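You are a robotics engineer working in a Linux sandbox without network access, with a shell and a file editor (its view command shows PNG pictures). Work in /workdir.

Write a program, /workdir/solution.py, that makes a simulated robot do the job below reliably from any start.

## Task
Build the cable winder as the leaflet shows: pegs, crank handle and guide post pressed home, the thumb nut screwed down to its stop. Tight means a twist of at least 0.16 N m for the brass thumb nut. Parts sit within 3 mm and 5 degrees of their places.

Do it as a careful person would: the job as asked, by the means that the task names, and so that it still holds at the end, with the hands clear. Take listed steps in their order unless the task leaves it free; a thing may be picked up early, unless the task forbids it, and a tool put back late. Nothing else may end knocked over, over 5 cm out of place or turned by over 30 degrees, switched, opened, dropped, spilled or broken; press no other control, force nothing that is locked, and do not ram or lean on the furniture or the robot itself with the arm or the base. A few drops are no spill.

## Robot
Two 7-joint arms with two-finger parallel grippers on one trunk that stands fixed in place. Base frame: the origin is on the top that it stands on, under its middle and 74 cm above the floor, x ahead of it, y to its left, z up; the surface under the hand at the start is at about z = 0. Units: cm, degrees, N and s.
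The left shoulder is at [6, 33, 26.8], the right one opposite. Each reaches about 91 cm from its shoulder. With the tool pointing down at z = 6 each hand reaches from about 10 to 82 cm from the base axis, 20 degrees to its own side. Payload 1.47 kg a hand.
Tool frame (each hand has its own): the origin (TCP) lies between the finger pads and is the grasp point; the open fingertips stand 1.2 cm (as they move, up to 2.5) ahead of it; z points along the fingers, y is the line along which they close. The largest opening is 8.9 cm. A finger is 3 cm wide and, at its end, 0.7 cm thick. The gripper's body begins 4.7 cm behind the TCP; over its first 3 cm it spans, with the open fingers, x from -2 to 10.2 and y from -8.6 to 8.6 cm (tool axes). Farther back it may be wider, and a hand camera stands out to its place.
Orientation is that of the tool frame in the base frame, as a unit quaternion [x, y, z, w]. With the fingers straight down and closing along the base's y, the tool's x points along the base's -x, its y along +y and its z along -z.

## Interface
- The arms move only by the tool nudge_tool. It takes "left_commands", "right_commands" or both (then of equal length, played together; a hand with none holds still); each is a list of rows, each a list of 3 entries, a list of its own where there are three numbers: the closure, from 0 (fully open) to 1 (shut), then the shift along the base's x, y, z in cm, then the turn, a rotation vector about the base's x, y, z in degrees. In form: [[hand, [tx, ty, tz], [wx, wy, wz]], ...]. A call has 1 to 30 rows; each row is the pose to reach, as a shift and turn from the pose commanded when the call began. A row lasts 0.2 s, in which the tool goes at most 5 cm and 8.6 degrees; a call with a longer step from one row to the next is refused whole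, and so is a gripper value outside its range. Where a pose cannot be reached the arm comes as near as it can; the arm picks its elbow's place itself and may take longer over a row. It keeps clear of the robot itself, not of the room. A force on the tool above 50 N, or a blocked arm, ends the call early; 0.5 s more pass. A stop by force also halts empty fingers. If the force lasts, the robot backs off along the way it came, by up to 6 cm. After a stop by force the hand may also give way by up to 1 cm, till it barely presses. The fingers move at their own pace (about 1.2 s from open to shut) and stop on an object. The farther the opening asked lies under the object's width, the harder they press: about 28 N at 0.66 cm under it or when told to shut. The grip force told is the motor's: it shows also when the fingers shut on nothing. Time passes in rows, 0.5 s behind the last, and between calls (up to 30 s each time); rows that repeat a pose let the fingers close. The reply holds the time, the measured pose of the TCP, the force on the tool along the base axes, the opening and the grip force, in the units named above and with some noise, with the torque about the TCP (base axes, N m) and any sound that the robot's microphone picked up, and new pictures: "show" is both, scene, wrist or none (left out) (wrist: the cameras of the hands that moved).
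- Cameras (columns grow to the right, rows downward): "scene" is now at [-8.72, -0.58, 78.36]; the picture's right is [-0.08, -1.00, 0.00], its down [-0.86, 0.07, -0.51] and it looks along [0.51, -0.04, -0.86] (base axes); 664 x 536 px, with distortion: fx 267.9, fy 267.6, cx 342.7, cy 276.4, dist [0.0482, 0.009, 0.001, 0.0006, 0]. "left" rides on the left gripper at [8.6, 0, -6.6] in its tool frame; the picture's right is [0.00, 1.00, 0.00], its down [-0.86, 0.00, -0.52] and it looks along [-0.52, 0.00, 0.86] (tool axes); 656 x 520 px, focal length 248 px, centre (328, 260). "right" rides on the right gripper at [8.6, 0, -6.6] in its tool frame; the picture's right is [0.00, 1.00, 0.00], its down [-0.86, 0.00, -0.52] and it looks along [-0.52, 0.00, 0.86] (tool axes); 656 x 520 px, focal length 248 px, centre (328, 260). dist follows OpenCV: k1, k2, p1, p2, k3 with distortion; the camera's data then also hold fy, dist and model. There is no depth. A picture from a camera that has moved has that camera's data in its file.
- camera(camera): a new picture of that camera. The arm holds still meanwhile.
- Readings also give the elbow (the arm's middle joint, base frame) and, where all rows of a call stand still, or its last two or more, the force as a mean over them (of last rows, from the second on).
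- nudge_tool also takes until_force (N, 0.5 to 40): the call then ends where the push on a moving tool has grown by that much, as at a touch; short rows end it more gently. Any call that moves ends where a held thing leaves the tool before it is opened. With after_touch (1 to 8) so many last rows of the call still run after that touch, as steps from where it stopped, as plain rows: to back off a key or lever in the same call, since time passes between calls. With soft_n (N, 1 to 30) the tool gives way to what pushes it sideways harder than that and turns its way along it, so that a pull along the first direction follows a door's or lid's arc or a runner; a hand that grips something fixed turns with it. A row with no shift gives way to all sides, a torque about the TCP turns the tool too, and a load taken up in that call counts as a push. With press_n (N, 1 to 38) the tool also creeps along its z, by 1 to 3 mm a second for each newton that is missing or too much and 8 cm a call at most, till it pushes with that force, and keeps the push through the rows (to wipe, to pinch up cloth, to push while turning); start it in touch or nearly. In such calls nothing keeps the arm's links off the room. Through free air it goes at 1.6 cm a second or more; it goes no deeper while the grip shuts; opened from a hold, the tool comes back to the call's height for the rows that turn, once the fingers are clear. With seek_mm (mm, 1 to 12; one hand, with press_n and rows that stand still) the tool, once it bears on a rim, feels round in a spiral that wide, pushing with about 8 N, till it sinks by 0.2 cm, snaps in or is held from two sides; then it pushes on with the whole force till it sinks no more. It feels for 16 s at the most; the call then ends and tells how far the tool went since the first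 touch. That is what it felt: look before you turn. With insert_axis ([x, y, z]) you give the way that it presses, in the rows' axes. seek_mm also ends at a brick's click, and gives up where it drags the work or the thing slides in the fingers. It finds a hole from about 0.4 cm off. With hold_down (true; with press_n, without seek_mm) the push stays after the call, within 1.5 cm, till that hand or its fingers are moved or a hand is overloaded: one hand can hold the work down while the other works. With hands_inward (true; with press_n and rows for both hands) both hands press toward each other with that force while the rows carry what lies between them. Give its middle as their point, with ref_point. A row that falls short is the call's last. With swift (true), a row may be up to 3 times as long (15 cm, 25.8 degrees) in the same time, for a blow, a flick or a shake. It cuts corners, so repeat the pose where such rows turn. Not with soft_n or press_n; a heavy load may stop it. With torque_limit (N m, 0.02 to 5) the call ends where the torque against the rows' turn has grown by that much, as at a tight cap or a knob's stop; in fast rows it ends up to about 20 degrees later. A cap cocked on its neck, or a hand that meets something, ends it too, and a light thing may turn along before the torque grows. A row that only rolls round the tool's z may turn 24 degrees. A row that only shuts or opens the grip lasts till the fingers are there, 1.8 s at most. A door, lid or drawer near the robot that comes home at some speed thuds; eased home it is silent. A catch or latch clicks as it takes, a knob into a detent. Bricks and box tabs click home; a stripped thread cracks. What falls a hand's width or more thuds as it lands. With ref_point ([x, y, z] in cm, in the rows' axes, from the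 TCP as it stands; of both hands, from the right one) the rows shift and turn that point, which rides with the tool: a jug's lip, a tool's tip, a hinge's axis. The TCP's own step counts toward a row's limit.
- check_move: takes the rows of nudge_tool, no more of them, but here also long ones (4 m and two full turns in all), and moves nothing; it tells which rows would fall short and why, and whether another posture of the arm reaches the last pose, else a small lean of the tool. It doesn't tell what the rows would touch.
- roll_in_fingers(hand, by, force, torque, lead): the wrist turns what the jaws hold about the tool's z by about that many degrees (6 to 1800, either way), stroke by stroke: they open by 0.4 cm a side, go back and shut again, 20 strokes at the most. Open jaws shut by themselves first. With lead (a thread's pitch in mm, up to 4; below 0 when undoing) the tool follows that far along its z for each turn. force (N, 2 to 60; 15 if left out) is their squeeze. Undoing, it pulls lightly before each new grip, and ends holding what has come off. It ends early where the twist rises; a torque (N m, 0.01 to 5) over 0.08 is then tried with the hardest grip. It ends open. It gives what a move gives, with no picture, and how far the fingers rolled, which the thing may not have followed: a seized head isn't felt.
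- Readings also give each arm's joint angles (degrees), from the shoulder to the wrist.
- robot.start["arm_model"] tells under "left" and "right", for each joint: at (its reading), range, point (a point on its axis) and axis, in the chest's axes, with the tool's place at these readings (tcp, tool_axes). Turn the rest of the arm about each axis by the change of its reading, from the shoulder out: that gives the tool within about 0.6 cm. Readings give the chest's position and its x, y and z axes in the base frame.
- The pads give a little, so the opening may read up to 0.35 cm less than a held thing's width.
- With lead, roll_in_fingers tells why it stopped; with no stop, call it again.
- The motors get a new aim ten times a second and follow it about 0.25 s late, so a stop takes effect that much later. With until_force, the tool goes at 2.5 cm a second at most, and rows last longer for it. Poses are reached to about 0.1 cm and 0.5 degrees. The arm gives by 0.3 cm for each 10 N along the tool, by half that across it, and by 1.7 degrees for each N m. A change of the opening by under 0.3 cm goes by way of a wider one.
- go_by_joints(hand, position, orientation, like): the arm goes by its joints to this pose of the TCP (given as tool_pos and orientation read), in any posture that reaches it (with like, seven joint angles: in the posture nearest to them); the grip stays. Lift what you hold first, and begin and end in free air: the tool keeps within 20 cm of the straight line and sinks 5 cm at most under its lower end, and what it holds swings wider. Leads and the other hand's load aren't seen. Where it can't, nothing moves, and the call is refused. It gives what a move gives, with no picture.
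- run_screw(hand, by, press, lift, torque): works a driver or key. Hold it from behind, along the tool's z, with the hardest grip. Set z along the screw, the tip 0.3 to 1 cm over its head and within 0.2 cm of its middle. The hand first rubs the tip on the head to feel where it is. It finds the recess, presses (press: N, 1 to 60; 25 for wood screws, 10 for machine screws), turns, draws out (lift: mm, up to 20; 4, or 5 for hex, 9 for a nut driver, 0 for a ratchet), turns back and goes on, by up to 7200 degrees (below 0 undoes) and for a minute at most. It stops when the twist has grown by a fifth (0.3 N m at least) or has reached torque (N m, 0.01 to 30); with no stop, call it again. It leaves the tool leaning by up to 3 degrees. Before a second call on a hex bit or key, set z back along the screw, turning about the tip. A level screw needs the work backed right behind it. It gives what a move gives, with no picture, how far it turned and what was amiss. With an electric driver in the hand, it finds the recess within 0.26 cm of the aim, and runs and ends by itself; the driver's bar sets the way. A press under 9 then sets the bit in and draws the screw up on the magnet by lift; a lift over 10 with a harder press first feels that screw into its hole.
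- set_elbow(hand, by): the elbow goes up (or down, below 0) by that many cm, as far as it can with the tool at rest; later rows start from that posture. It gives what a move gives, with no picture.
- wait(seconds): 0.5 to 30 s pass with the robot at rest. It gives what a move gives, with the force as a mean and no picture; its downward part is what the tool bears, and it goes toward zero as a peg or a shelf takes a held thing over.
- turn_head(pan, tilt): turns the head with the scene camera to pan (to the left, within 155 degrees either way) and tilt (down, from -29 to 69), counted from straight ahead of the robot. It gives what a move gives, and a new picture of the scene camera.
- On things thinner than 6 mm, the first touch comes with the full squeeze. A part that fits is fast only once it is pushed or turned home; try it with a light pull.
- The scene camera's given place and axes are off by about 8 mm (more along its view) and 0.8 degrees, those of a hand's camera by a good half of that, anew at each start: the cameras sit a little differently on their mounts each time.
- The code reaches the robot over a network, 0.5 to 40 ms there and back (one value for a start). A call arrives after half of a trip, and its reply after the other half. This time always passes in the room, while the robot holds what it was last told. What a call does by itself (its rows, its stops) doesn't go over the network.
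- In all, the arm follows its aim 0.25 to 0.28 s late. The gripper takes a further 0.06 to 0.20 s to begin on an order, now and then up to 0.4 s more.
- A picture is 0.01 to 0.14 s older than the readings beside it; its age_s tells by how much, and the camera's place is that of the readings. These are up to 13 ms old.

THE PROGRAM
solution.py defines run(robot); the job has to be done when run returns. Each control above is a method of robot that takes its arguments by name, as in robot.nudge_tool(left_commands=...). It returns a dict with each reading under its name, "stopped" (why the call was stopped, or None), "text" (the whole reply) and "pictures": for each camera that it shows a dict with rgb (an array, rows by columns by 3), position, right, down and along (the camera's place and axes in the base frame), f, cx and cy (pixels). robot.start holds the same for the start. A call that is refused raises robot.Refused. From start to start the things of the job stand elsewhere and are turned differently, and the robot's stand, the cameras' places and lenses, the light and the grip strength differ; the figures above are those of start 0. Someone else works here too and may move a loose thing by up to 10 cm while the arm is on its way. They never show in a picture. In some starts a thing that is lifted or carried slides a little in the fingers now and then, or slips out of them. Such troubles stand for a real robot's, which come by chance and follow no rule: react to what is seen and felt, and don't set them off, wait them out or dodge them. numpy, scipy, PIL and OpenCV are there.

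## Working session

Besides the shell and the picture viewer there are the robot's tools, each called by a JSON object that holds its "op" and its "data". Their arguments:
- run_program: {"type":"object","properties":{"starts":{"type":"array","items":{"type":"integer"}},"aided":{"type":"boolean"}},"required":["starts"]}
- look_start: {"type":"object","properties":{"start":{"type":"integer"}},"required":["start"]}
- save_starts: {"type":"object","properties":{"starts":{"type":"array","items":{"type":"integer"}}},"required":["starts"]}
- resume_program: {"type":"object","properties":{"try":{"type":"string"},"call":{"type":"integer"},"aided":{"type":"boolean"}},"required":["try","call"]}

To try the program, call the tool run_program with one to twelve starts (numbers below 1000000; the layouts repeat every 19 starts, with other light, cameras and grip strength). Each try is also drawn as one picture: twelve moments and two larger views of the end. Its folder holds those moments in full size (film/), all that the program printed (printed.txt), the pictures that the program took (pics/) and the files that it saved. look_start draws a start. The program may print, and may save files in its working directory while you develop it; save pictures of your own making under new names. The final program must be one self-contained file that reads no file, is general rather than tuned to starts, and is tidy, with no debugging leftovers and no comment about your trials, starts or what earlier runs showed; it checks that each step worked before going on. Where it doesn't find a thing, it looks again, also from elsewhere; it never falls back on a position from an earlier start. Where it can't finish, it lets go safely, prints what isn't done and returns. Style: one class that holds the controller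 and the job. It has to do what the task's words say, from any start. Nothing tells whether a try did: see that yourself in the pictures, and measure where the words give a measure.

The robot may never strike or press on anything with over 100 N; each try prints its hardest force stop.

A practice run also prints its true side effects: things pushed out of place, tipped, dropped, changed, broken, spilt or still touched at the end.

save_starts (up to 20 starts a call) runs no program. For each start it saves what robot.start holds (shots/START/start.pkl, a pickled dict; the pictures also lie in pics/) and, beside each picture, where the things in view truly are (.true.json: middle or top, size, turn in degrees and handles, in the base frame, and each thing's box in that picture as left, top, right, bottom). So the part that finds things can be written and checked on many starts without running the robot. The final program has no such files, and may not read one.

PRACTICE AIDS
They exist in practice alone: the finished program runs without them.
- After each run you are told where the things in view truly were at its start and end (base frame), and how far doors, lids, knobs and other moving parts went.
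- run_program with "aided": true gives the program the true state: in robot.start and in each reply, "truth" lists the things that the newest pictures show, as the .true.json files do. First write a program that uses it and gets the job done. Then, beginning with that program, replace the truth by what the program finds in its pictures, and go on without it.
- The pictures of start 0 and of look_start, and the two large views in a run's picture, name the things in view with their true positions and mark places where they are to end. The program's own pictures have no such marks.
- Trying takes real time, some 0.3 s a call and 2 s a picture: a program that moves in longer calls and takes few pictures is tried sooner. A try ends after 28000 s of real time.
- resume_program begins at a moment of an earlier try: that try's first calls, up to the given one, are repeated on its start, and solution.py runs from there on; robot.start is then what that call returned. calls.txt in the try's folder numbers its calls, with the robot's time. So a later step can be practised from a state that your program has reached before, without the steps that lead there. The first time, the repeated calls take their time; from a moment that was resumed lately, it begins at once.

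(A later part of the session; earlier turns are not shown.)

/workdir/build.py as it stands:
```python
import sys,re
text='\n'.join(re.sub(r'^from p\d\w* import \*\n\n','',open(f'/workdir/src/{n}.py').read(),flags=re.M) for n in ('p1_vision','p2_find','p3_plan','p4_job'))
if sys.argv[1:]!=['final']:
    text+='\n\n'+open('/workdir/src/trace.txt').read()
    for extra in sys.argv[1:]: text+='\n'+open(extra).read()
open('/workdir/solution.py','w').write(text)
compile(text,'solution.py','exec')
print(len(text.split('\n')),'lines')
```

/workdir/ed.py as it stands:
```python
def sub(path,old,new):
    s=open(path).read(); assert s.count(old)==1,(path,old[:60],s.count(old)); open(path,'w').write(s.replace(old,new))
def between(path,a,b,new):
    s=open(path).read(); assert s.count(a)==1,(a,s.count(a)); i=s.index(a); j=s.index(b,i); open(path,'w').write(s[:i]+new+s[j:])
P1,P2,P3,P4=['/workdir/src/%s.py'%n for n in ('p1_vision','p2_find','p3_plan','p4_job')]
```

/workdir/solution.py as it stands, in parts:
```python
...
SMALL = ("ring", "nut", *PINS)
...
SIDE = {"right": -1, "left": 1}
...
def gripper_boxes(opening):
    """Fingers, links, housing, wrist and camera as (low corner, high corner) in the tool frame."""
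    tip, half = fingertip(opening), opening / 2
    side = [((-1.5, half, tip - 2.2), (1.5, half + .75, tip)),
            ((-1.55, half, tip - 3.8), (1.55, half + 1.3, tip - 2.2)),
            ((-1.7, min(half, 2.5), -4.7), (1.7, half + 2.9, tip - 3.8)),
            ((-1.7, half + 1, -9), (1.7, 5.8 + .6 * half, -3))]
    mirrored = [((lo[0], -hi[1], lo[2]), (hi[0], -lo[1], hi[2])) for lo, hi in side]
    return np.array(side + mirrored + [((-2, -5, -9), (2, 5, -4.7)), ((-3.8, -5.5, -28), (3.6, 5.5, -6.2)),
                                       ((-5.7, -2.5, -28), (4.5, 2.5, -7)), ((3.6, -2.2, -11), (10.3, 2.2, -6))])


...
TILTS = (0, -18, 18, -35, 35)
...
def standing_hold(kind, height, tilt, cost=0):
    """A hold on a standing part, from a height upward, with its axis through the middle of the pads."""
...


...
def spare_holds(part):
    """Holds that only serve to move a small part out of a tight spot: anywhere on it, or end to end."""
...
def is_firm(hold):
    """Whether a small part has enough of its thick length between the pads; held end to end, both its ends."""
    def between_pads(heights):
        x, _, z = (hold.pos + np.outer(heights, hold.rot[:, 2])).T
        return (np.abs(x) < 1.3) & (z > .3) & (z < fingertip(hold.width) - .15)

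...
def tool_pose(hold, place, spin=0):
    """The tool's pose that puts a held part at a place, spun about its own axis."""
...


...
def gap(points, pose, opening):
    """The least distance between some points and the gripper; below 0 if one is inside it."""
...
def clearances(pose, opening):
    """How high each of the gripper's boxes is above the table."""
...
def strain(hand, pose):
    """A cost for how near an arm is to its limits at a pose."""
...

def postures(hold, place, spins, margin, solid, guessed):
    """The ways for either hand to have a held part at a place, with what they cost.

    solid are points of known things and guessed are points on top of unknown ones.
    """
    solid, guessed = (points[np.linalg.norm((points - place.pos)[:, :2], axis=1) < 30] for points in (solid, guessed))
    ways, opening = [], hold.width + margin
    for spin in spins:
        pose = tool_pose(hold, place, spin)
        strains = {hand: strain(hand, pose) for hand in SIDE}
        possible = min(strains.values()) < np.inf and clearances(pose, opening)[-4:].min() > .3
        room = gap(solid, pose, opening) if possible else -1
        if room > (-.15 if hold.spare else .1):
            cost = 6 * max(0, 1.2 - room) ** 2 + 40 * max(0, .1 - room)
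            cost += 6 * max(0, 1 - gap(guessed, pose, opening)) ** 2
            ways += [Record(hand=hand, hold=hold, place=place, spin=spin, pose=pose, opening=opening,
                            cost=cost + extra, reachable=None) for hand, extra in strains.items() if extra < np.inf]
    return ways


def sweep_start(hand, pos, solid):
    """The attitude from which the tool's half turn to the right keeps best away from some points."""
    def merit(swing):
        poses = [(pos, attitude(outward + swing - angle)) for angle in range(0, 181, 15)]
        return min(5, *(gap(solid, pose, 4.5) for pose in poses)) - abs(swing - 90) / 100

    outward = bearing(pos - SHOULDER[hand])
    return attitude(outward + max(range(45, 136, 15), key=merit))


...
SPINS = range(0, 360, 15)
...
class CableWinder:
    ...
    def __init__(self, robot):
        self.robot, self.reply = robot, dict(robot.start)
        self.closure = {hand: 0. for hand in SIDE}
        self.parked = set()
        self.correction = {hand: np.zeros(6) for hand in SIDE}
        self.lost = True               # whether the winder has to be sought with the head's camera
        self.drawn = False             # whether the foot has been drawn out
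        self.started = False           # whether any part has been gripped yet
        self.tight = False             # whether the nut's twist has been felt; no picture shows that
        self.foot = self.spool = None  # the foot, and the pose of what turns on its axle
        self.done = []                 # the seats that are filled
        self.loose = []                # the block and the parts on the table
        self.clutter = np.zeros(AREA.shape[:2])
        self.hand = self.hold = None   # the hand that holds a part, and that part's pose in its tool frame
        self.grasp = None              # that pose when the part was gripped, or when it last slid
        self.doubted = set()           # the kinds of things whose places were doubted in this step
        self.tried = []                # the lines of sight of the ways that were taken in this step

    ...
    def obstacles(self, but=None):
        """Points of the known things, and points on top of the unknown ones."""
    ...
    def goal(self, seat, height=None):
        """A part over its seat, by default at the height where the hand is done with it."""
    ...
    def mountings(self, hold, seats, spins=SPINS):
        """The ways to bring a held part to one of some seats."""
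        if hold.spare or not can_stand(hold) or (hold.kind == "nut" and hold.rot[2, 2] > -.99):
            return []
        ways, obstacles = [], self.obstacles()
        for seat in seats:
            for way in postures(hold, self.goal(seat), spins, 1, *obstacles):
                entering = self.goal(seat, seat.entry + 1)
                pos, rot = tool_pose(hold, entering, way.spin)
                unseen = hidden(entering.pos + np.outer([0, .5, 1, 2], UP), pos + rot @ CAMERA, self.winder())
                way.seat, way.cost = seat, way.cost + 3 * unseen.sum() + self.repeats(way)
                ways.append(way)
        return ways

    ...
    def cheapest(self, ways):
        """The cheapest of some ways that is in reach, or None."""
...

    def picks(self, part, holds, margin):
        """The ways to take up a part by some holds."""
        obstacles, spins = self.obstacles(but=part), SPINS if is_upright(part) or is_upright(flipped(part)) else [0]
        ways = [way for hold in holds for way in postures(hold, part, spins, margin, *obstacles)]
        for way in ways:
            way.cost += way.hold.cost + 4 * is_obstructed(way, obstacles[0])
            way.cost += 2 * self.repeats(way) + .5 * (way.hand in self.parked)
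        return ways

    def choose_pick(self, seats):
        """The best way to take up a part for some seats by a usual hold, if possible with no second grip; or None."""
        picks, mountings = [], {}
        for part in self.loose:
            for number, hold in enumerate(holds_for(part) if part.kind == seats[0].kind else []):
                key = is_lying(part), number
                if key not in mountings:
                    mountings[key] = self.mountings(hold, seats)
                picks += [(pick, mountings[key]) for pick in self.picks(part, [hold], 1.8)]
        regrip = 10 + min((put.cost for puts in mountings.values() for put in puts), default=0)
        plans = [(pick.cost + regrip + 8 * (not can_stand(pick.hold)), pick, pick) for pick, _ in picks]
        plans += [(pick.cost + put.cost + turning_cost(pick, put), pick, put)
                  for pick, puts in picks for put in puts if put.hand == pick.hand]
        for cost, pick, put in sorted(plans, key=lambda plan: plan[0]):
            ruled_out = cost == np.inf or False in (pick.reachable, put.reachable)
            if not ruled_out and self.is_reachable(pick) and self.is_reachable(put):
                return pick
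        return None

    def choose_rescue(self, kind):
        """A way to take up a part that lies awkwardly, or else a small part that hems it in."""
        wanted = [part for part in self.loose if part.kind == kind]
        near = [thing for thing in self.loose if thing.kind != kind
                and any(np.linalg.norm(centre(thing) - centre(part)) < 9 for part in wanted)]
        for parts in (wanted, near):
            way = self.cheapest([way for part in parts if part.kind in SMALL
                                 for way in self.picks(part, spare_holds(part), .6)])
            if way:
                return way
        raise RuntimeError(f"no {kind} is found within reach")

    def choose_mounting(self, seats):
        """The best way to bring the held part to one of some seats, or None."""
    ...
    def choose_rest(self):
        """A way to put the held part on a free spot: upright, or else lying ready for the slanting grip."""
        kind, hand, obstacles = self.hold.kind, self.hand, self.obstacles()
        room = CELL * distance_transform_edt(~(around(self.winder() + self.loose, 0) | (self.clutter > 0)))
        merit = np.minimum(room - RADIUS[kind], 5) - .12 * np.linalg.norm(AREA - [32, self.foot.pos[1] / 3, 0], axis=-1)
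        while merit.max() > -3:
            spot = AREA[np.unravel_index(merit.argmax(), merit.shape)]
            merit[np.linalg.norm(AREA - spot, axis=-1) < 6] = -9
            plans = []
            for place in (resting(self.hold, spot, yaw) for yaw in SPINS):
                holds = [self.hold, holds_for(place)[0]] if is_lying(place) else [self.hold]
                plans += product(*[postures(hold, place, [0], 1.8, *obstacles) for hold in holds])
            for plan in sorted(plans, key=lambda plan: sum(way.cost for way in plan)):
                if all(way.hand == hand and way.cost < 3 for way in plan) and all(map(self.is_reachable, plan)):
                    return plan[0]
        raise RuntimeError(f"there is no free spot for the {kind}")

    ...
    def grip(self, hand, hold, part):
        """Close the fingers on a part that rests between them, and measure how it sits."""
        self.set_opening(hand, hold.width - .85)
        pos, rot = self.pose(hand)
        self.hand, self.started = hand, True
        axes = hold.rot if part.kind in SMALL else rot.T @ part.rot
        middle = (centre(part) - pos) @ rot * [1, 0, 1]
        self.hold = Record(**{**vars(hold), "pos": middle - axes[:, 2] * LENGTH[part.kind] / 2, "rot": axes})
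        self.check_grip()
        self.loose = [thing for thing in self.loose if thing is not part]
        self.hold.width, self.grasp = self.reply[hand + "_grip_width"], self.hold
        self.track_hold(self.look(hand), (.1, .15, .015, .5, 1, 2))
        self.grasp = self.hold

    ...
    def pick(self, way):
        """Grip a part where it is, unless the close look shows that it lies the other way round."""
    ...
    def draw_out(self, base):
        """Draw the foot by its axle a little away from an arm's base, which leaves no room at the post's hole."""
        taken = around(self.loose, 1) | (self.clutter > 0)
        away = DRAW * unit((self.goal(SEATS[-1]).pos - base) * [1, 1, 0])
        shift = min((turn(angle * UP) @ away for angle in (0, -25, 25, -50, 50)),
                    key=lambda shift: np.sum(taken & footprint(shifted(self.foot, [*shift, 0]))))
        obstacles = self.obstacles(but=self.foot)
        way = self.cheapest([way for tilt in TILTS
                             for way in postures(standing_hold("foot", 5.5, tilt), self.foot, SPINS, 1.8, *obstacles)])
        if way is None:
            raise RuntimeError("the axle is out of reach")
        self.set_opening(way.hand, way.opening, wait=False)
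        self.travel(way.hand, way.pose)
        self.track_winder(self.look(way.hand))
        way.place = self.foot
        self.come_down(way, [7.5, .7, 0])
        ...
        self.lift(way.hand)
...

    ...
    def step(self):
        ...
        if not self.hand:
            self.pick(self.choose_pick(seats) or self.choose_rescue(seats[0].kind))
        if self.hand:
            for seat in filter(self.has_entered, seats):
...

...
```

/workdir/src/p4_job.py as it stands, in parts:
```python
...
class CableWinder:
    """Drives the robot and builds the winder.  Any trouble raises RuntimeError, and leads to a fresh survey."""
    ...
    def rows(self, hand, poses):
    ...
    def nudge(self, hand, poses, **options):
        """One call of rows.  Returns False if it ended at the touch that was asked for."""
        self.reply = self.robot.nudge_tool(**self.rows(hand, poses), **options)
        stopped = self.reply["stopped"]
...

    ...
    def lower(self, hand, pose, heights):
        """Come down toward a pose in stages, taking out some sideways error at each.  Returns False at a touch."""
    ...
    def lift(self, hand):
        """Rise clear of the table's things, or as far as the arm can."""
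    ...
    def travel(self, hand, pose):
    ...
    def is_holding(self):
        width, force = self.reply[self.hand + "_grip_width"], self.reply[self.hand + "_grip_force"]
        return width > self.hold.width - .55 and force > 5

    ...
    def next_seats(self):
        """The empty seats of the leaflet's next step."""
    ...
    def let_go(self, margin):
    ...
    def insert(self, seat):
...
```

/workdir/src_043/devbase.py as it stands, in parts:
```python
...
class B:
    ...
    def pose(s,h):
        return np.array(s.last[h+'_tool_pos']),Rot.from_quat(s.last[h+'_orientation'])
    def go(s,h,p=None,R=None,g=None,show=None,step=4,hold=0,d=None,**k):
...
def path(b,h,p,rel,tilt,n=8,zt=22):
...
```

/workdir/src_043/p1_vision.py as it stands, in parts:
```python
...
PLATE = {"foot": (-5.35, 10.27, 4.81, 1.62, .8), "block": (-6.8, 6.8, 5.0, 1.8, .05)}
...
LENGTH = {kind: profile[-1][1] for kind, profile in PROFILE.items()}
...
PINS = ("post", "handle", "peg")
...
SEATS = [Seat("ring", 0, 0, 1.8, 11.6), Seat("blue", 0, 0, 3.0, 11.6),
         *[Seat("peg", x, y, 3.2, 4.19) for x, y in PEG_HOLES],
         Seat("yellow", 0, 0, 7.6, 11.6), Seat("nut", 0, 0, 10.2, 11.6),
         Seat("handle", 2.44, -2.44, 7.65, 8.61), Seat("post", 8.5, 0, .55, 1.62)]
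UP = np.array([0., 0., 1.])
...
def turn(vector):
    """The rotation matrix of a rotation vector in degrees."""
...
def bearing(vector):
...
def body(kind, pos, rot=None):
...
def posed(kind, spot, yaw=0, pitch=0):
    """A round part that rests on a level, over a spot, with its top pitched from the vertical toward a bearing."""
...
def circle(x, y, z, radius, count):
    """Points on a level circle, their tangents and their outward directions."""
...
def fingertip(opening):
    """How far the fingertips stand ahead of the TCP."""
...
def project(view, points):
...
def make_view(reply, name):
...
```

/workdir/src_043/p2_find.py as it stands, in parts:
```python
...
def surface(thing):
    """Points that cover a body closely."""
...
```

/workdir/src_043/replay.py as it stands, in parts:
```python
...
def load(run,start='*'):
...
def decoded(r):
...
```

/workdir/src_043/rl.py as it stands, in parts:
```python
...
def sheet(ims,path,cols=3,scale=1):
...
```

View /workdir/v/a.png

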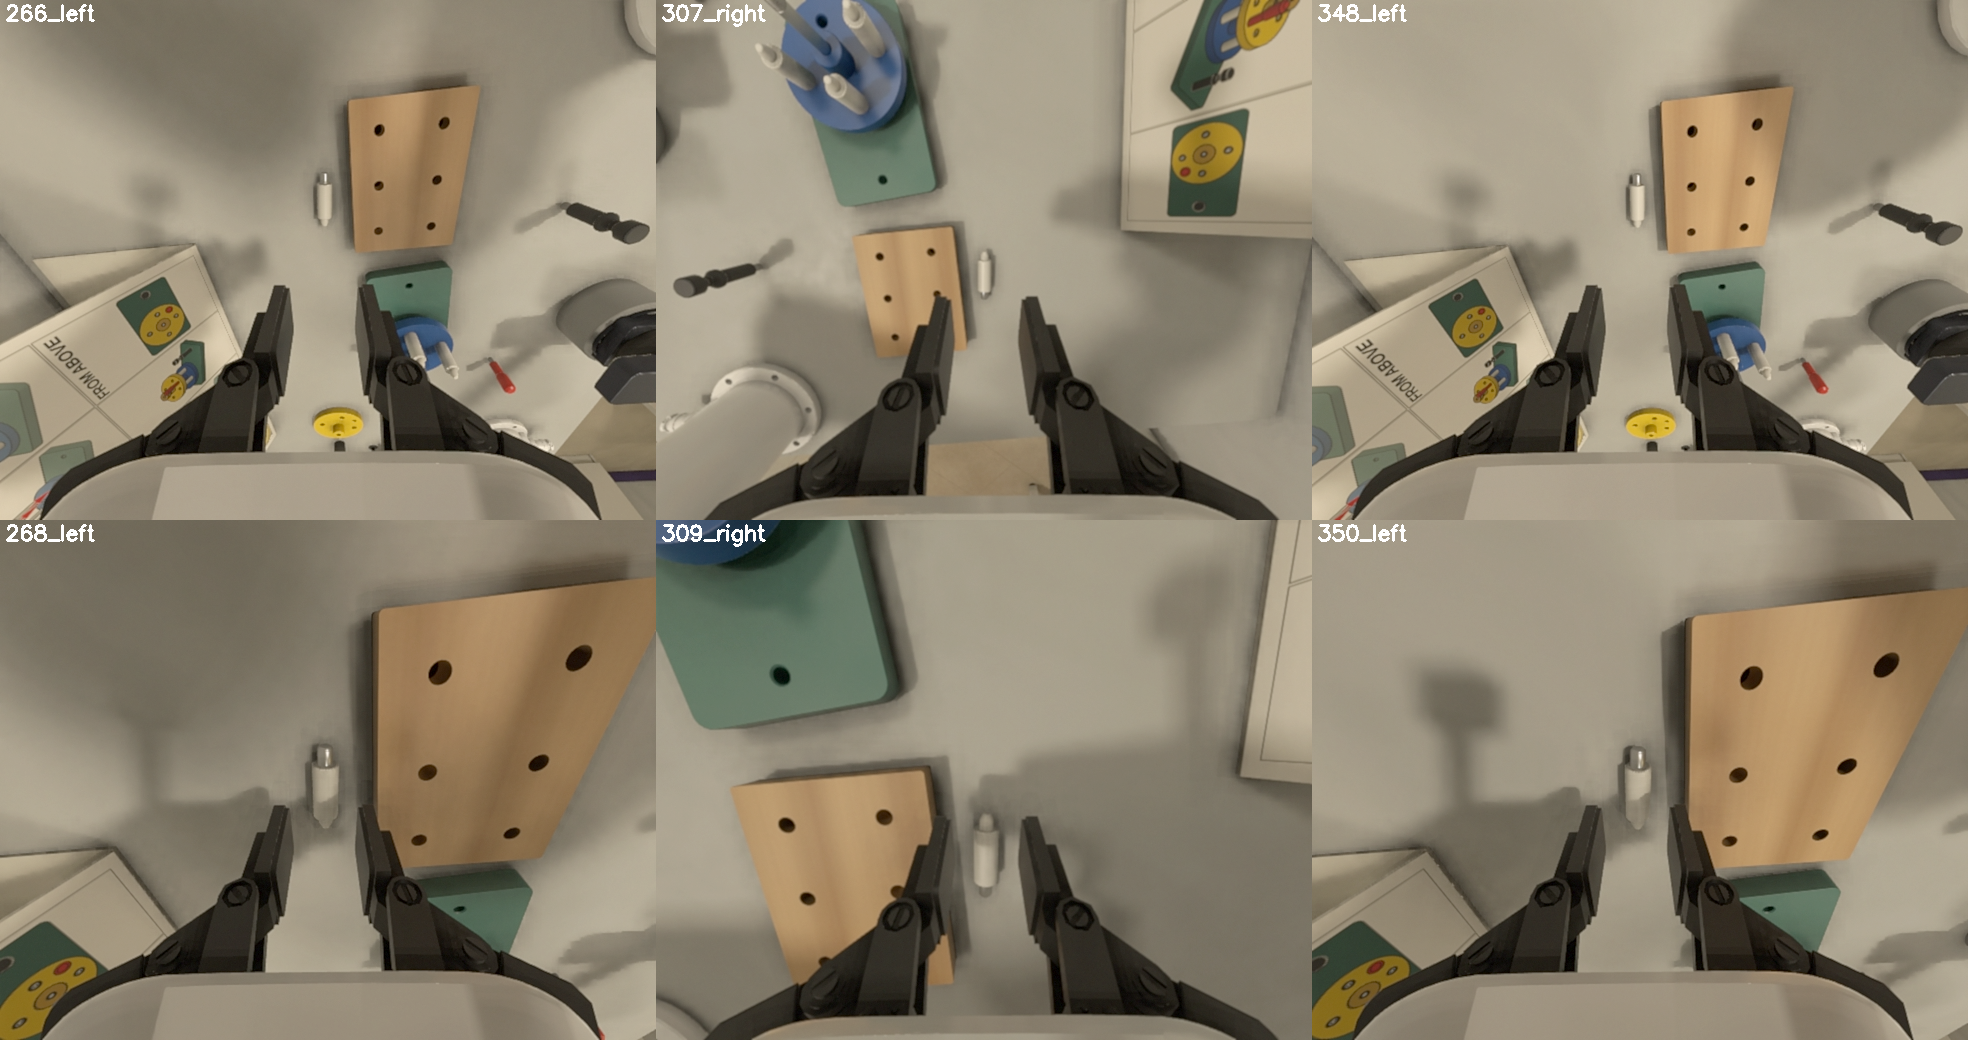

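```bash
cd /workdir && sed -n 1,135p src/p1_vision.py
```

```text
"""Build the cable winder: ring, blue disc, four pegs, yellow disc, nut, handle, post.

Lengths are in cm, angles in degrees and forces in N.  Every part is found by fitting its
outline to the hand cameras' pictures, and the same fit calibrates those cameras.
"""
from collections import namedtuple
from functools import cache
from itertools import product
from types import SimpleNamespace as Record

import cv2
import numpy as np
from scipy.ndimage import distance_transform_edt
from scipy.spatial.distance import cdist
from scipy.spatial.transform import Rotation

# ---------------------------------------------------------------------------- the parts

# Turned outlines as (radius, height), from the underside round to the top.
PROFILE = {
    "peg": [(0, 0), (.37, 0), (.37, 1.0), (.7, 1.0), (.7, 4.26), (.39, 4.26), (.39, 4.86), (.16, 5.28), (0, 5.28)],
    "handle": [(0, 0), (.34, 0), (.34, .97), (.59, .97), (.59, 2.55), (.79, 3.15), (.79, 4.96), (.43, 5.3), (0, 5.3)],
    "post": [(0, 0), (.36, 0), (.36, 1.13), (.69, 1.13), (.69, 4.2), (.89, 4.4), (.89, 4.55), (.45, 5.2), (.45, 5.5),
             (.89, 6.0), (.89, 6.91), (.71, 7.1), (0, 7.1)],
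    "ring": [(.42, 0), (1.38, 0), (1.38, 1.18), (.42, 1.18)],
    "nut": [(.43, 0), (.8, 0), (.8, .35), (1.46, .35), (1.46, 1.41), (.43, 1.41)],
    "blue": [(.43, 0), (4.59, 0), (4.59, 1.19), (1.1, 1.19), (1.1, 3.2), (.43, 3.2)],
    "yellow": [(.43, 0), (4.6, 0), (4.6, 1.01), (1.1, 1.01), (1.1, 2.45), (.43, 2.45)],
    "foot": [(0, 1.62), (.39, 1.62), (.39, 11.35), (.2, 11.6), (0, 11.6)],
}
# Plates as (lowest x, highest x, half width, height, corner radius); the foot's origin is its axle.
PLATE = {"foot": (-5.35, 10.27, 4.81, 1.62, .8), "block": (-6.8, 6.8, 5.0, 1.8, .05)}
# Holes as (x, y, height of the mouth, radius).
PEG_HOLES = [(3, 0), (0, 3), (-3, 0), (0, -3)]
HOLES = {
    "blue": [(x, y, 1.11, .42) for x, y in PEG_HOLES],
    "yellow": [(x, y, .97, .45) for x, y in PEG_HOLES] + [(2.44, -2.44, .97, .38)],
    "foot": [(8.5, 0, 1.54, .43)],
    "block": [(x, y, 1.8, .45) for x in (-4.4, 0, 4.4) for y in (-2.6, 2.6)],
}
LENGTH = {kind: profile[-1][1] for kind, profile in PROFILE.items()}
RADIUS = {kind: max(profile)[0] for kind, profile in PROFILE.items()}
FACE = {"foot": 1.62, "block": 1.8, "blue": 1.19, "yellow": 1.01}
DISCS = ("blue", "yellow")
PINS = ("post", "handle", "peg")
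SMALL = ("ring", "nut", *PINS)
LEAN = {("post", 90): 86.7}  # a lying post rests on its thick head, so its pitch is a little less

# The leaflet's steps: where each part's underside ends, and the height at which it meets its axle or hole.
Seat = namedtuple("Seat", "kind x y z entry")
SEATS = [Seat("ring", 0, 0, 1.8, 11.6), Seat("blue", 0, 0, 3.0, 11.6),
         *[Seat("peg", x, y, 3.2, 4.19) for x, y in PEG_HOLES],
         Seat("yellow", 0, 0, 7.6, 11.6), Seat("nut", 0, 0, 10.2, 11.6),
         Seat("handle", 2.44, -2.44, 7.65, 8.61), Seat("post", 8.5, 0, .55, 1.62)]

UP = np.array([0., 0., 1.])
SIDE = {"right": -1, "left": 1}
SHOULDER = {"left": np.array([6, 33, 26.8]), "right": np.array([6, -33, 26.8])}
CAMERA = np.array([8.64, 0, -6.6])
MOUNT_SPREAD = [.4, .4, .6, .5, .5, .5]  # how far a hand camera may be shifted and turned on its mount


# ---------------------------------------------------------------------------- geometry

def turn(vector):
    """The rotation matrix of a rotation vector in degrees."""
    return Rotation.from_rotvec(np.asarray(vector, float), degrees=True).as_matrix()


def turn_between(start, end):
    """The rotation vector, in base axes and degrees, that takes one attitude to another."""
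    return Rotation.from_matrix(end @ start.T).as_rotvec(degrees=True)


def unit(vector):
    return vector / np.maximum(np.linalg.norm(vector, axis=-1, keepdims=True), 1e-9)


def bearing(vector):
    return np.degrees(np.arctan2(vector[1], vector[0]))


def wrap(angle, period=360):
    return (angle + period / 2) % period - period / 2


def body(kind, pos, rot=None):
    return Record(kind=kind, pos=np.array(pos, float), rot=np.eye(3) if rot is None else rot)


def posed(kind, spot, yaw=0, pitch=0):
    """A round part that rests on a level, over a spot, with its top pitched from the vertical toward a bearing."""
    rot = turn(yaw * UP) @ turn([0, LEAN.get((kind, pitch), pitch), 0])
    height = RADIUS[kind] if pitch == 90 else np.abs(rot[2]) @ [RADIUS[kind], 0, LENGTH[kind] / 2]
    return body(kind, spot + height * UP - rot[:, 2] * LENGTH[kind] / 2, rot)


def is_upright(part):
    return part.rot[2, 2] > (.99 if part.kind in SMALL else .9)


def is_lying(part):
    return abs(part.rot[2, 2]) < .1


def centre(thing):
    if thing.kind in PLATE:
        return thing.pos + thing.rot[:, 0] * sum(PLATE[thing.kind][:2]) / 2
    return thing.pos + thing.rot[:, 2] * LENGTH[thing.kind] / 2


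def turned(thing, vector):
    """A body turned about its middle by a rotation vector."""
    return body(thing.kind, centre(thing) + turn(vector) @ (thing.pos - centre(thing)), turn(vector) @ thing.rot)


def flipped(part):
    """A part turned end for end."""
    return turned(part, 180 * (UP if is_lying(part) else part.rot[:, 0]))


def shifted(thing, change):
    """A body moved by x, y and z and turned about the vertical."""
    return body(thing.kind, thing.pos + change[:3], turn(change[3] * UP) @ thing.rot)


def inside(thing, points):
    """Which points lie within a body."""
    x, y, z = np.moveaxis((points - thing.pos) @ thing.rot, -1, 0)
    within = np.zeros(x.shape, bool)
    if thing.kind in PROFILE:
        radii, heights = np.array(PROFILE[thing.kind][1:-1]).T
        limit = np.interp(z, heights + 1e-6 * np.arange(len(heights)), radii, 0, 0)
        within |= (np.hypot(x, y) < limit) & (np.hypot(x, y) >= PROFILE[thing.kind][0][0])
    if thing.kind in PLATE:
```

```bash
cd /workdir && python3 - <<'EOF'
import sys; sys.path.insert(0,'/workdir/src')
from replay import *
L=load(42,410)
for t in L[0][2]['truth']:
    if 'block' in t['name'] or 'winding' in t['name']: print(t)
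EOF
grep -n "^def surface" -A22 src/p1_vision.py src/p2_find.py | cut -d- -f3-; grep -n "^def fingertip" -A5 src/p1_vision.py
```

```text
{'name': 'winding peg', 'centre': [40.7, 10.4, 2.7], 'size': [1.4, 1.4, 5.3], 'yaw': -95.0, 'tilt': 0, 'foot_top_z': [0.0, 5.3]}
{'name': 'winding peg', 'centre': [31.7, -29.0, 2.7], 'size': [1.4, 1.4, 5.3], 'yaw': 108.0, 'tilt': 0, 'foot_top_z': [0.0, 5.3]}
{'name': 'winding peg', 'centre': [18.0, -9.4, 2.7], 'size': [1.4, 1.4, 5.3], 'yaw': 44.0, 'tilt': 0, 'foot_top_z': [0.0, 5.3]}
{'name': 'winding peg', 'centre': [32.3, 0.3, 2.7], 'size': [1.4, 1.4, 5.3], 'yaw': -145.0, 'tilt': 0, 'foot_top_z': [0.0, 5.3]}
{'name': 'peg block', 'centre': [26.5, -19.5, 0.9], 'size': [13.6, 10.0, 1.8], 'yaw': -90.0, 'tilt': 0, 'foot_top_z': [0.0, 1.8]}
src/p2_find.py:151:def surface(thing):
    """Points that cover a body closely."""
    points = []
    if thing.kind in PROFILE:
        corners = np.array(PROFILE[thing.kind], float)
        for start, end in zip(corners, corners[1:]):
            for radius, z in np.linspace(start, end, int(2 + np.linalg.norm(end - start) / .5)):
                points.append(circle(0, 0, z, radius, int(6 + 12 * radius))[0])
    if thing.kind in PLATE:
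        low, high, half, top, _ = PLATE[thing.kind]
        points.append(list(product(np.linspace(low, high, 33), np.linspace(-half, half, 22), [top])))
    return thing.pos + np.concatenate(points) @ thing.rot.T


def clutter_heights(views, known):
    """A guess at the height of all that is neither table nor a known thing: the wider, the taller."""
    coloured = (from_above(views, lambda view: likeness(view, "table", AREA) ** .5) < .2) & ~around(known, .8)
    plain = from_above(views, lambda view: (likeness(view, "table", AREA) > .05) * (busyness(view, AREA) < .4))
    wide = cv2.GaussianBlur(np.maximum(plain, around(known, 2)), (0, 0), 2 / CELL) < .45
    backdrop = cv2.morphologyEx(np.uint8(wide & (AREA[..., 0] > 40)), cv2.MORPH_OPEN, np.ones((5, 31)))
    wide |= np.maximum.accumulate(backdrop) > 0
    return np.maximum(3 * coloured, wide * (1 + 1.4 * CELL * distance_transform_edt(wide)))

201:def fingertip(opening):
202-    """How far the fingertips stand ahead of the TCP."""
203-    openings, leads = [0, 1.3, 2.2, 3.6, 5, 6.2, 7.5, 8.9], [2.48, 2.56, 2.56, 2.5, 2.34, 2.12, 1.78, 1.28]
204-    return float(np.interp(opening, openings, leads))
205-
206-
```

```bash
cd /workdir && cat > t52.py <<'EOF'
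import sys; sys.path.insert(0,'src')
from replay import *
from p3_plan import *
import rl
L=load(42,410); ims=[]; got=set()
for n,k,r in L[1:]:
    if n=='nudge_tool' and r.get('pictures'):
        h=list(r['pictures'])[0]; w=r[h+'_grip_width']; key=(h,round(w))
        if key in got or round(w) not in (3,5) or r[h+'_grip_force']>3 or len(ims)>1 or r[h+'_tool_pos'][2]<15: continue
        got.add(key); v=make_view(decoded(r),h)
        m,j=None,None
        im=(255*(v.rgb/255.)**.45).astype(np.uint8); z=7; x0,y0=258,270
        im=cv2.resize(im[y0:y0+130,x0:x0+140],None,fx=z,fy=z,interpolation=cv2.INTER_CUBIC)
        tip=fingertip(w)
        for s in (-1,1):
            for d in np.arange(0,4.1,.5):
                for t in (0,.75,1.3):
                    p=project(v,(v.tool_pos+v.tool_rot@[1.5,s*(w/2+t),tip-d])[None])[0]
                    q=(int((p[0]+.5-x0)*z),int((p[1]+.5-y0)*z)); cv2.circle(im,q,2,(255,0,0) if d%1==0 else (0,255,0),-1)
        cv2.putText(im,f'{h} {w}',(5,25),0,.8,(255,255,255),2); ims.append(im)
rl.sheet(ims,'v/a.png',2)
EOF
python3 t52.py
```

```text
(no output)
```

View /workdir/v/a.png

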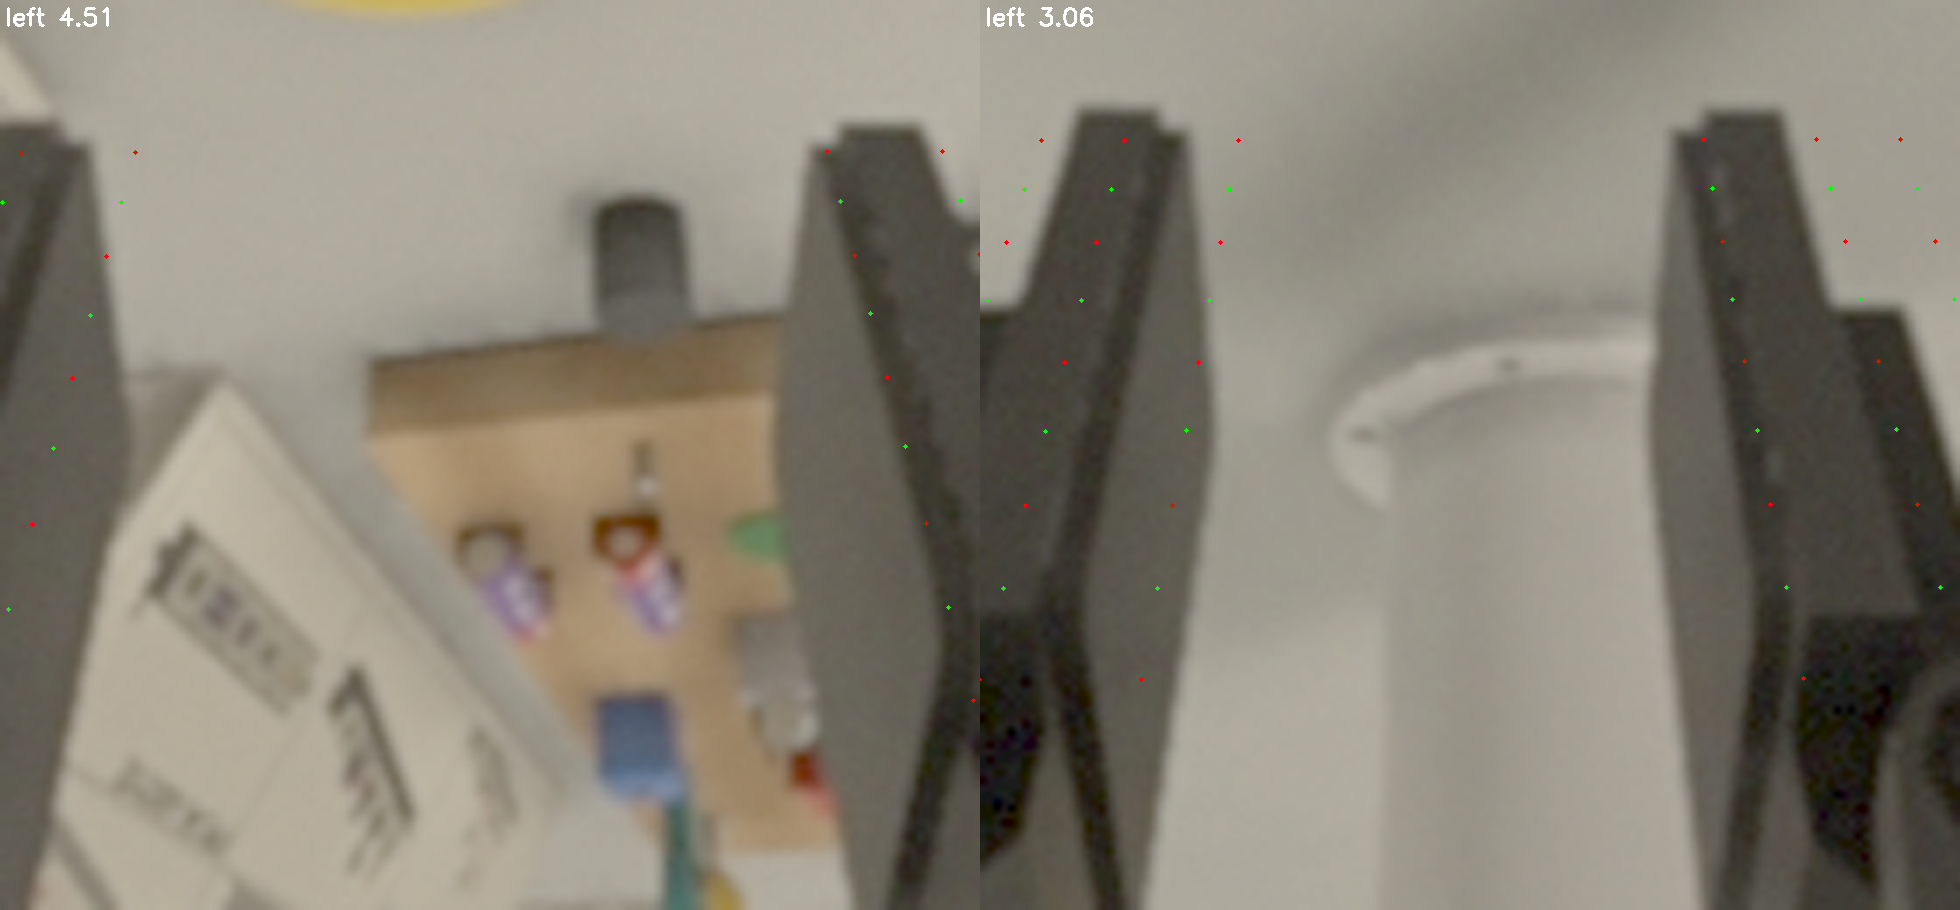

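```bash
cd /workdir && cat > e9.py <<'EOF'
from ed import *
sub(P1,'''    side = [((-1.5, half, tip - 2.2), (1.5, half + .75, tip)),
            ((-1.55, half, tip - 3.8), (1.55, half + 1.3, tip - 2.2)),
''','''    side = [((-1.5, half, tip - 1.55), (1.5, half + .75, tip)),
            ((-1.55, half, tip - 3.8), (1.55, half + 1.3, tip - 1.55)),
''')
between(P3,"def postures(","def sweep_start(",'''def postures(hold, place, spins, margins, solid, guessed):
    """The ways for either hand to have a held part at a place, with what they cost.

    The fingers open by one of some margins, best by the first.
    solid are points of known things and guessed are points on top of unknown ones.
    """
    def crowding(pose, opening):
        room = gap(solid, pose, opening) if clearances(pose, opening)[-4:].min() > .3 else -1
        if room < (-.15 if hold.spare else .1):
            return np.inf
        unknown = gap(guessed, pose, opening)
        return 6 * max(0, 1.2 - room) ** 2 + 40 * max(0, .1 - room) + 6 * max(0, 1 - unknown) ** 2

    solid, guessed = (points[np.linalg.norm((points - place.pos)[:, :2], axis=1) < 30] for points in (solid, guessed))
    ways = []
    for spin in spins:
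        pose = tool_pose(hold, place, spin)
        strains = {hand: strain(hand, pose) for hand in SIDE}
        if min(strains.values()) < np.inf:
            cost, opening = min((crowding(pose, hold.width + margin) + 2 * (margins[0] - margin), hold.width + margin)
                                for margin in margins)
            ways += [Record(hand=hand, hold=hold, place=place, spin=spin, pose=pose, opening=opening,
                            cost=cost + extra, reachable=None)
                     for hand, extra in strains.items() if cost + extra < np.inf]
    return ways


''')
sub(P4,"postures(hold, self.goal(seat), spins, 1, *obstacles)","postures(hold, self.goal(seat), spins, [1], *obstacles)")
sub(P4,"def picks(self, part, holds, margin):","def picks(self, part, holds, margins):")
sub(P4,"postures(hold, part, spins, margin, *obstacles)","postures(hold, part, spins, margins, *obstacles)")
sub(P4,"self.picks(part, [hold], 1.8)","self.picks(part, [hold], [1.8, 1])")
sub(P4,"self.picks(part, spare_holds(part), .6)","self.picks(part, spare_holds(part), [.6])")
sub(P4,"postures(hold, place, [0], 1.8, *obstacles)","postures(hold, place, [0], [1.8], *obstacles)")
sub(P4,'''        obstacles = self.obstacles(but=self.foot)
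        way = self.cheapest([way for tilt in TILTS
                             for way in postures(standing_hold("foot", 5.5, tilt), self.foot, SPINS, 1.8, *obstacles)])
''','''        holds, obstacles = [standing_hold("foot", 5.5, tilt) for tilt in TILTS], self.obstacles(but=self.foot)
        way = self.cheapest([way for hold in holds for way in postures(hold, self.foot, SPINS, [1.8], *obstacles)])
''')
sub(P4,'''        self.tried = []                # the lines''','''        self.touches = 0               # how often a hand has met something since a part was last gripped
        self.tried = []                # the lines''')
sub(P4,'''heights):
            raise RuntimeError(f"the {way.hand} hand touched''','''heights):
            self.touches += 1
            raise RuntimeError(f"the {way.hand} hand touched''')
sub(P4,"self.hand, self.started = hand, True","self.hand, self.started, self.touches = hand, True, 0")
sub(P4,'''            self.pick(self.choose_pick(seats) or self.choose_rescue(seats[0].kind))
''','''            hindered = self.touches > 1 and seats[0].kind in SMALL
            choices = [self.choose_pick, self.choose_rescue][::-1 if hindered else 1]
            way = next(filter(None, (choose(seats) for choose in choices)), None)
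            if way is None:
                raise RuntimeError(f"no {seats[0].kind} is found within reach")
            self.pick(way)
''')
sub(P4,'''    def choose_rescue(self, kind):
        """A way to take up a part that lies awkwardly, or else a small part that hems it in."""
        wanted = [part for part in self.loose if part.kind == kind]
        near = [thing for thing in self.loose if thing.kind != kind
''','''    def choose_rescue(self, seats):
        """A way to take up a part that lies awkwardly, or else a small part that hems it in; or None."""
        wanted = [part for part in self.loose if part.kind == seats[0].kind]
        near = [thing for thing in self.loose if thing.kind != seats[0].kind
''')
sub(P4,'''        raise RuntimeError(f"no {kind} is found within reach")

    def choose_mounting''','''        return None

    def choose_mounting''')
EOF
PYTHONPATH=/workdir python3 e9.py && python3 build.py final && awk 'length>120' solution.py; cat src/drop.txt; echo ------; cat src/drop2.txt; grep -n "gripper_boxes" src/p*.py | cut -c1-140
```

```text
1671 lines
# ---- recovery test: lets go of some parts on their way, unknown to the job
import random as _rnd
_travel=CableWinder.travel
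_drops={}
_P={'ring':.6,'blue':0,'peg':.3,'yellow':0,'nut':.7,'handle':.5,'post':.5}
def _dropping(s,hand,pose):
    key=len(s.done)
    if s.hand==hand and s.is_holding() and key not in _drops:
        _drops[key]=1
        if _rnd.random()<_P[s.hold.kind]:
            s.make_room(hand); s.parked.discard(hand)
            steps=subdivide([s.pose(hand),*s.way(hand,pose)],3,6.5); n=_rnd.randrange(len(steps))+1
            if n>4: s.move(hand,steps[:n-4],3.01)
            part=steps[max(0,n-4):n+2]; rows=s.rows(hand,part)
            for r in rows[hand+'_commands'][-5:]: r[0]=1-(s.hold.width+.7)/8.9
            s.reply=s.robot.nudge_tool(**rows); c=s.closure[hand]
            s.set_opening(hand,s.hold.width+.7); s.set_opening(hand,8.9*(1-c)); at=s.pose(hand)[0]
            s.robot.wait(seconds=2); s.reply=s.robot.nudge_tool(**s.rows(hand,[s.pose(hand)]),show='both')
            print('DROPPED',s.hold.kind,'at',at,[(np.array(t['centre']),t['tilt']) for t in s.reply.get('truth') or [] if _NAMES[s.hold.kind] in t['name']])
            raise RuntimeError('test drop')
    return _travel(s,hand,pose)
CableWinder.travel=_dropping
TRIES=7
------
# ---- recovery test: lets go of the discs near the foot's edge, unknown to the job
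import random as _rnd
_travel=CableWinder.travel
_drops={}
def _dropping(s,hand,pose):
    key=len(s.done)
    if s.hand==hand and s.is_holding() and key not in _drops and s.hold.kind in DISCS:
        _drops[key]=1
        s.make_room(hand); s.parked.discard(hand)
        steps=subdivide([s.pose(hand),*s.way(hand,pose)],1,3); reach=_rnd.uniform(6,10.5) if s.hold.kind=='blue' else _rnd.uniform(7,11)
        far=[i for i,p in enumerate(steps) if np.linalg.norm((centre(carried(s.hold,p))-s.foot.pos)[:2])>reach]
        if far:
            s.move(hand,steps[:far[-1]+1][::-3][::-1],3.01); c=s.closure[hand]
            s.set_opening(hand,s.hold.width+.7); s.set_opening(hand,8.9*(1-c)); at=s.pose(hand)[0]
            s.robot.wait(seconds=2); s.reply=s.robot.nudge_tool(**s.rows(hand,[s.pose(hand)]),show='both')
            print('DROPPED',s.hold.kind,'at',at,[(np.array(t['centre']),t['tilt']) for t in s.reply.get('truth') or [] if _NAMES[s.hold.kind] in t['name']])
            raise RuntimeError('test drop')
    return _travel(s,hand,pose)
CableWinder.travel=_dropping
_step=CableWinder.step
def _short(s):
    if len(s.done)>=7: raise SystemError('enough')
    _step(s)
CableWinder.step=_short
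TRIES=4
src/p1_vision.py:207:def gripper_boxes(opening):
src/p1_vision.py:393:        view.hand, view.boxes = name, gripper_boxes(reply[name + "_grip_width"] + .16)[:-1]
src/p3_plan.py:147:    boxes = gripper_boxes(opening).astype(np.float32)[:, :, None]
src/p3_plan.py:154:    return pose[0][2] + (gripper_boxes(opening) * pose[1][2]).min(1).sum(1)
```

```bash
cd /workdir && cat > e10.py <<'EOF'
from ed import *
sub(P4,"hindered = self.touches > 1 and","hindered = self.touches % 4 > 1 and")
EOF
PYTHONPATH=/workdir python3 e10.py; cat > t53.py <<'EOF'
import sys,time; sys.path.insert(0,'src')
from p4_job import *
class R: start={'head pan, tilt':[0,60]}
j=CableWinder(R()); j.foot=j.spool=body('foot',[24.9,.7,0],turn(-85*UP)); j.done=SEATS[:5]; j.is_reachable=lambda w:True
for x in (35,34.5,34.2,33.9,33.6,33.3,33,32.3):
    peg=posed('peg',np.array([x,-18.3,0]),85,90); j.loose=[body('block',[26.5,-19.5,0],turn(-90*UP)),peg]
    for f in (j.choose_pick,j.choose_rescue):
        t=time.time(); w=f(j.next_seats())
        print(x,f.__name__,w and '%s width %.1f open %.1f tilt %.0f room %.2f cost %.1f'%(w.hand,w.hold.width,w.opening,np.degrees(np.arcsin(w.pose[1][2,0])),gap(j.obstacles(peg)[0],w.pose,w.opening),w.cost),'%.1fs'%(time.time()-t))
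EOF
python3 t53.py
cat > src/lay.txt <<'EOF'
# ---- recovery test: lays some pins along an edge of the block or the foot, unknown to the job
import random as _rnd
_mount=CableWinder.mount
_laid={}
def _laying(s,way):
    key=len(s.done); hand=s.hand
    if s.hold.kind in PINS and key not in _laid and key in (2,4,5,8,9):
        _laid[key]=1; solid=s.obstacles()[0]; kind=s.hold.kind
        for _ in range(300):
            plate=_rnd.choice([s.foot]+[t for t in s.loose if t.kind=='block']*2); low,high,half=PLATE[plate.kind][:3]
            d=_rnd.uniform(1.6,3.4); side=_rnd.choice([-1,1])
            if _rnd.random()<.7: spot,yaw=[_rnd.uniform(low+2,high-2),side*(half+d),0],0
            else: spot,yaw=[high+d if side>0 else low-d,_rnd.uniform(-2,2),0],90
            yaw+=bearing(plate.rot[:,0])+_rnd.choice([0,180])+_rnd.uniform(-8,8); spot=plate.pos+plate.rot@spot
            rot=turn(yaw*UP)@turn([0,50,0]); place=body(kind,spot-turn(yaw*UP)[:,0]*LENGTH[kind]/2+.5*UP,rot)
            if cdist(surface(posed(kind,spot,yaw,90))[::9],solid).min()<.4: continue
            ways=[w for w in postures(s.hold,place,(0,180),[.7],solid,solid[:0]) if w.hand==hand and w.cost<9 and abs(w.pose[1][2,1])<.2]
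            w=s.cheapest(ways)
            if w:
                s.travel(hand,w.pose); s.lower(hand,w.pose,[2,.7,0]); s.let_go(.7); s.robot.wait(seconds=1); s.lift(hand)
                s.reply=s.robot.nudge_tool(**s.rows(hand,[s.pose(hand)]),show='wrist')
                T=[np.array(t['centre']) for t in s.reply.get('truth') or [] if _NAMES[kind] in t['name']]
                c=min(T,key=lambda c:np.linalg.norm(c-spot)) if T else spot*0; x,y,_=(c-plate.pos)@plate.rot
                print('DROPPED',kind,'aim',spot,'true',c,plate.kind,'edge dist %.1f'%max(abs(y)-half,x-high,low-x))
                raise RuntimeError('test drop')
    return _mount(s,way)
CableWinder.mount=_laying
EOF
python3 build.py src/lay.txt
```

```text
35 choose_pick left width 1.4 open 3.2 tilt 55 room 0.39 cost 5.8 0.5s
35 choose_rescue right width 1.4 open 2.0 tilt 0 room 1.08 cost 0.1 1.9s
34.5 choose_pick left width 1.4 open 3.2 tilt 55 room 0.25 cost 7.3 0.5s
34.5 choose_rescue right width 5.3 open 5.9 tilt -0 room 1.09 cost 1.1 1.8s
34.2 choose_pick left width 1.4 open 2.4 tilt 55 room 0.34 cost 7.8 0.5s
34.2 choose_rescue right width 5.3 open 5.9 tilt -0 room 1.04 cost 1.4 2.0s
33.9 choose_pick None 0.4s
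33.9 choose_rescue right width 5.3 open 5.9 tilt -0 room 1.23 cost 1.8 1.8s
33.6 choose_pick None 0.4s
33.6 choose_rescue right width 5.3 open 5.9 tilt -0 room 1.18 cost 2.0 1.8s
33.3 choose_pick None 0.4s
33.3 choose_rescue right width 5.3 open 5.9 tilt -0 room 1.13 cost 2.3 1.7s
33 choose_pick None 0.4s
33 choose_rescue right width 5.3 open 5.9 tilt -0 room 0.83 cost 3.1 1.7s
32.3 choose_pick None 0.4s
32.3 choose_rescue right width 5.3 open 5.9 tilt -0 room 0.14 cost 9.0 1.7s
1769 lines
```

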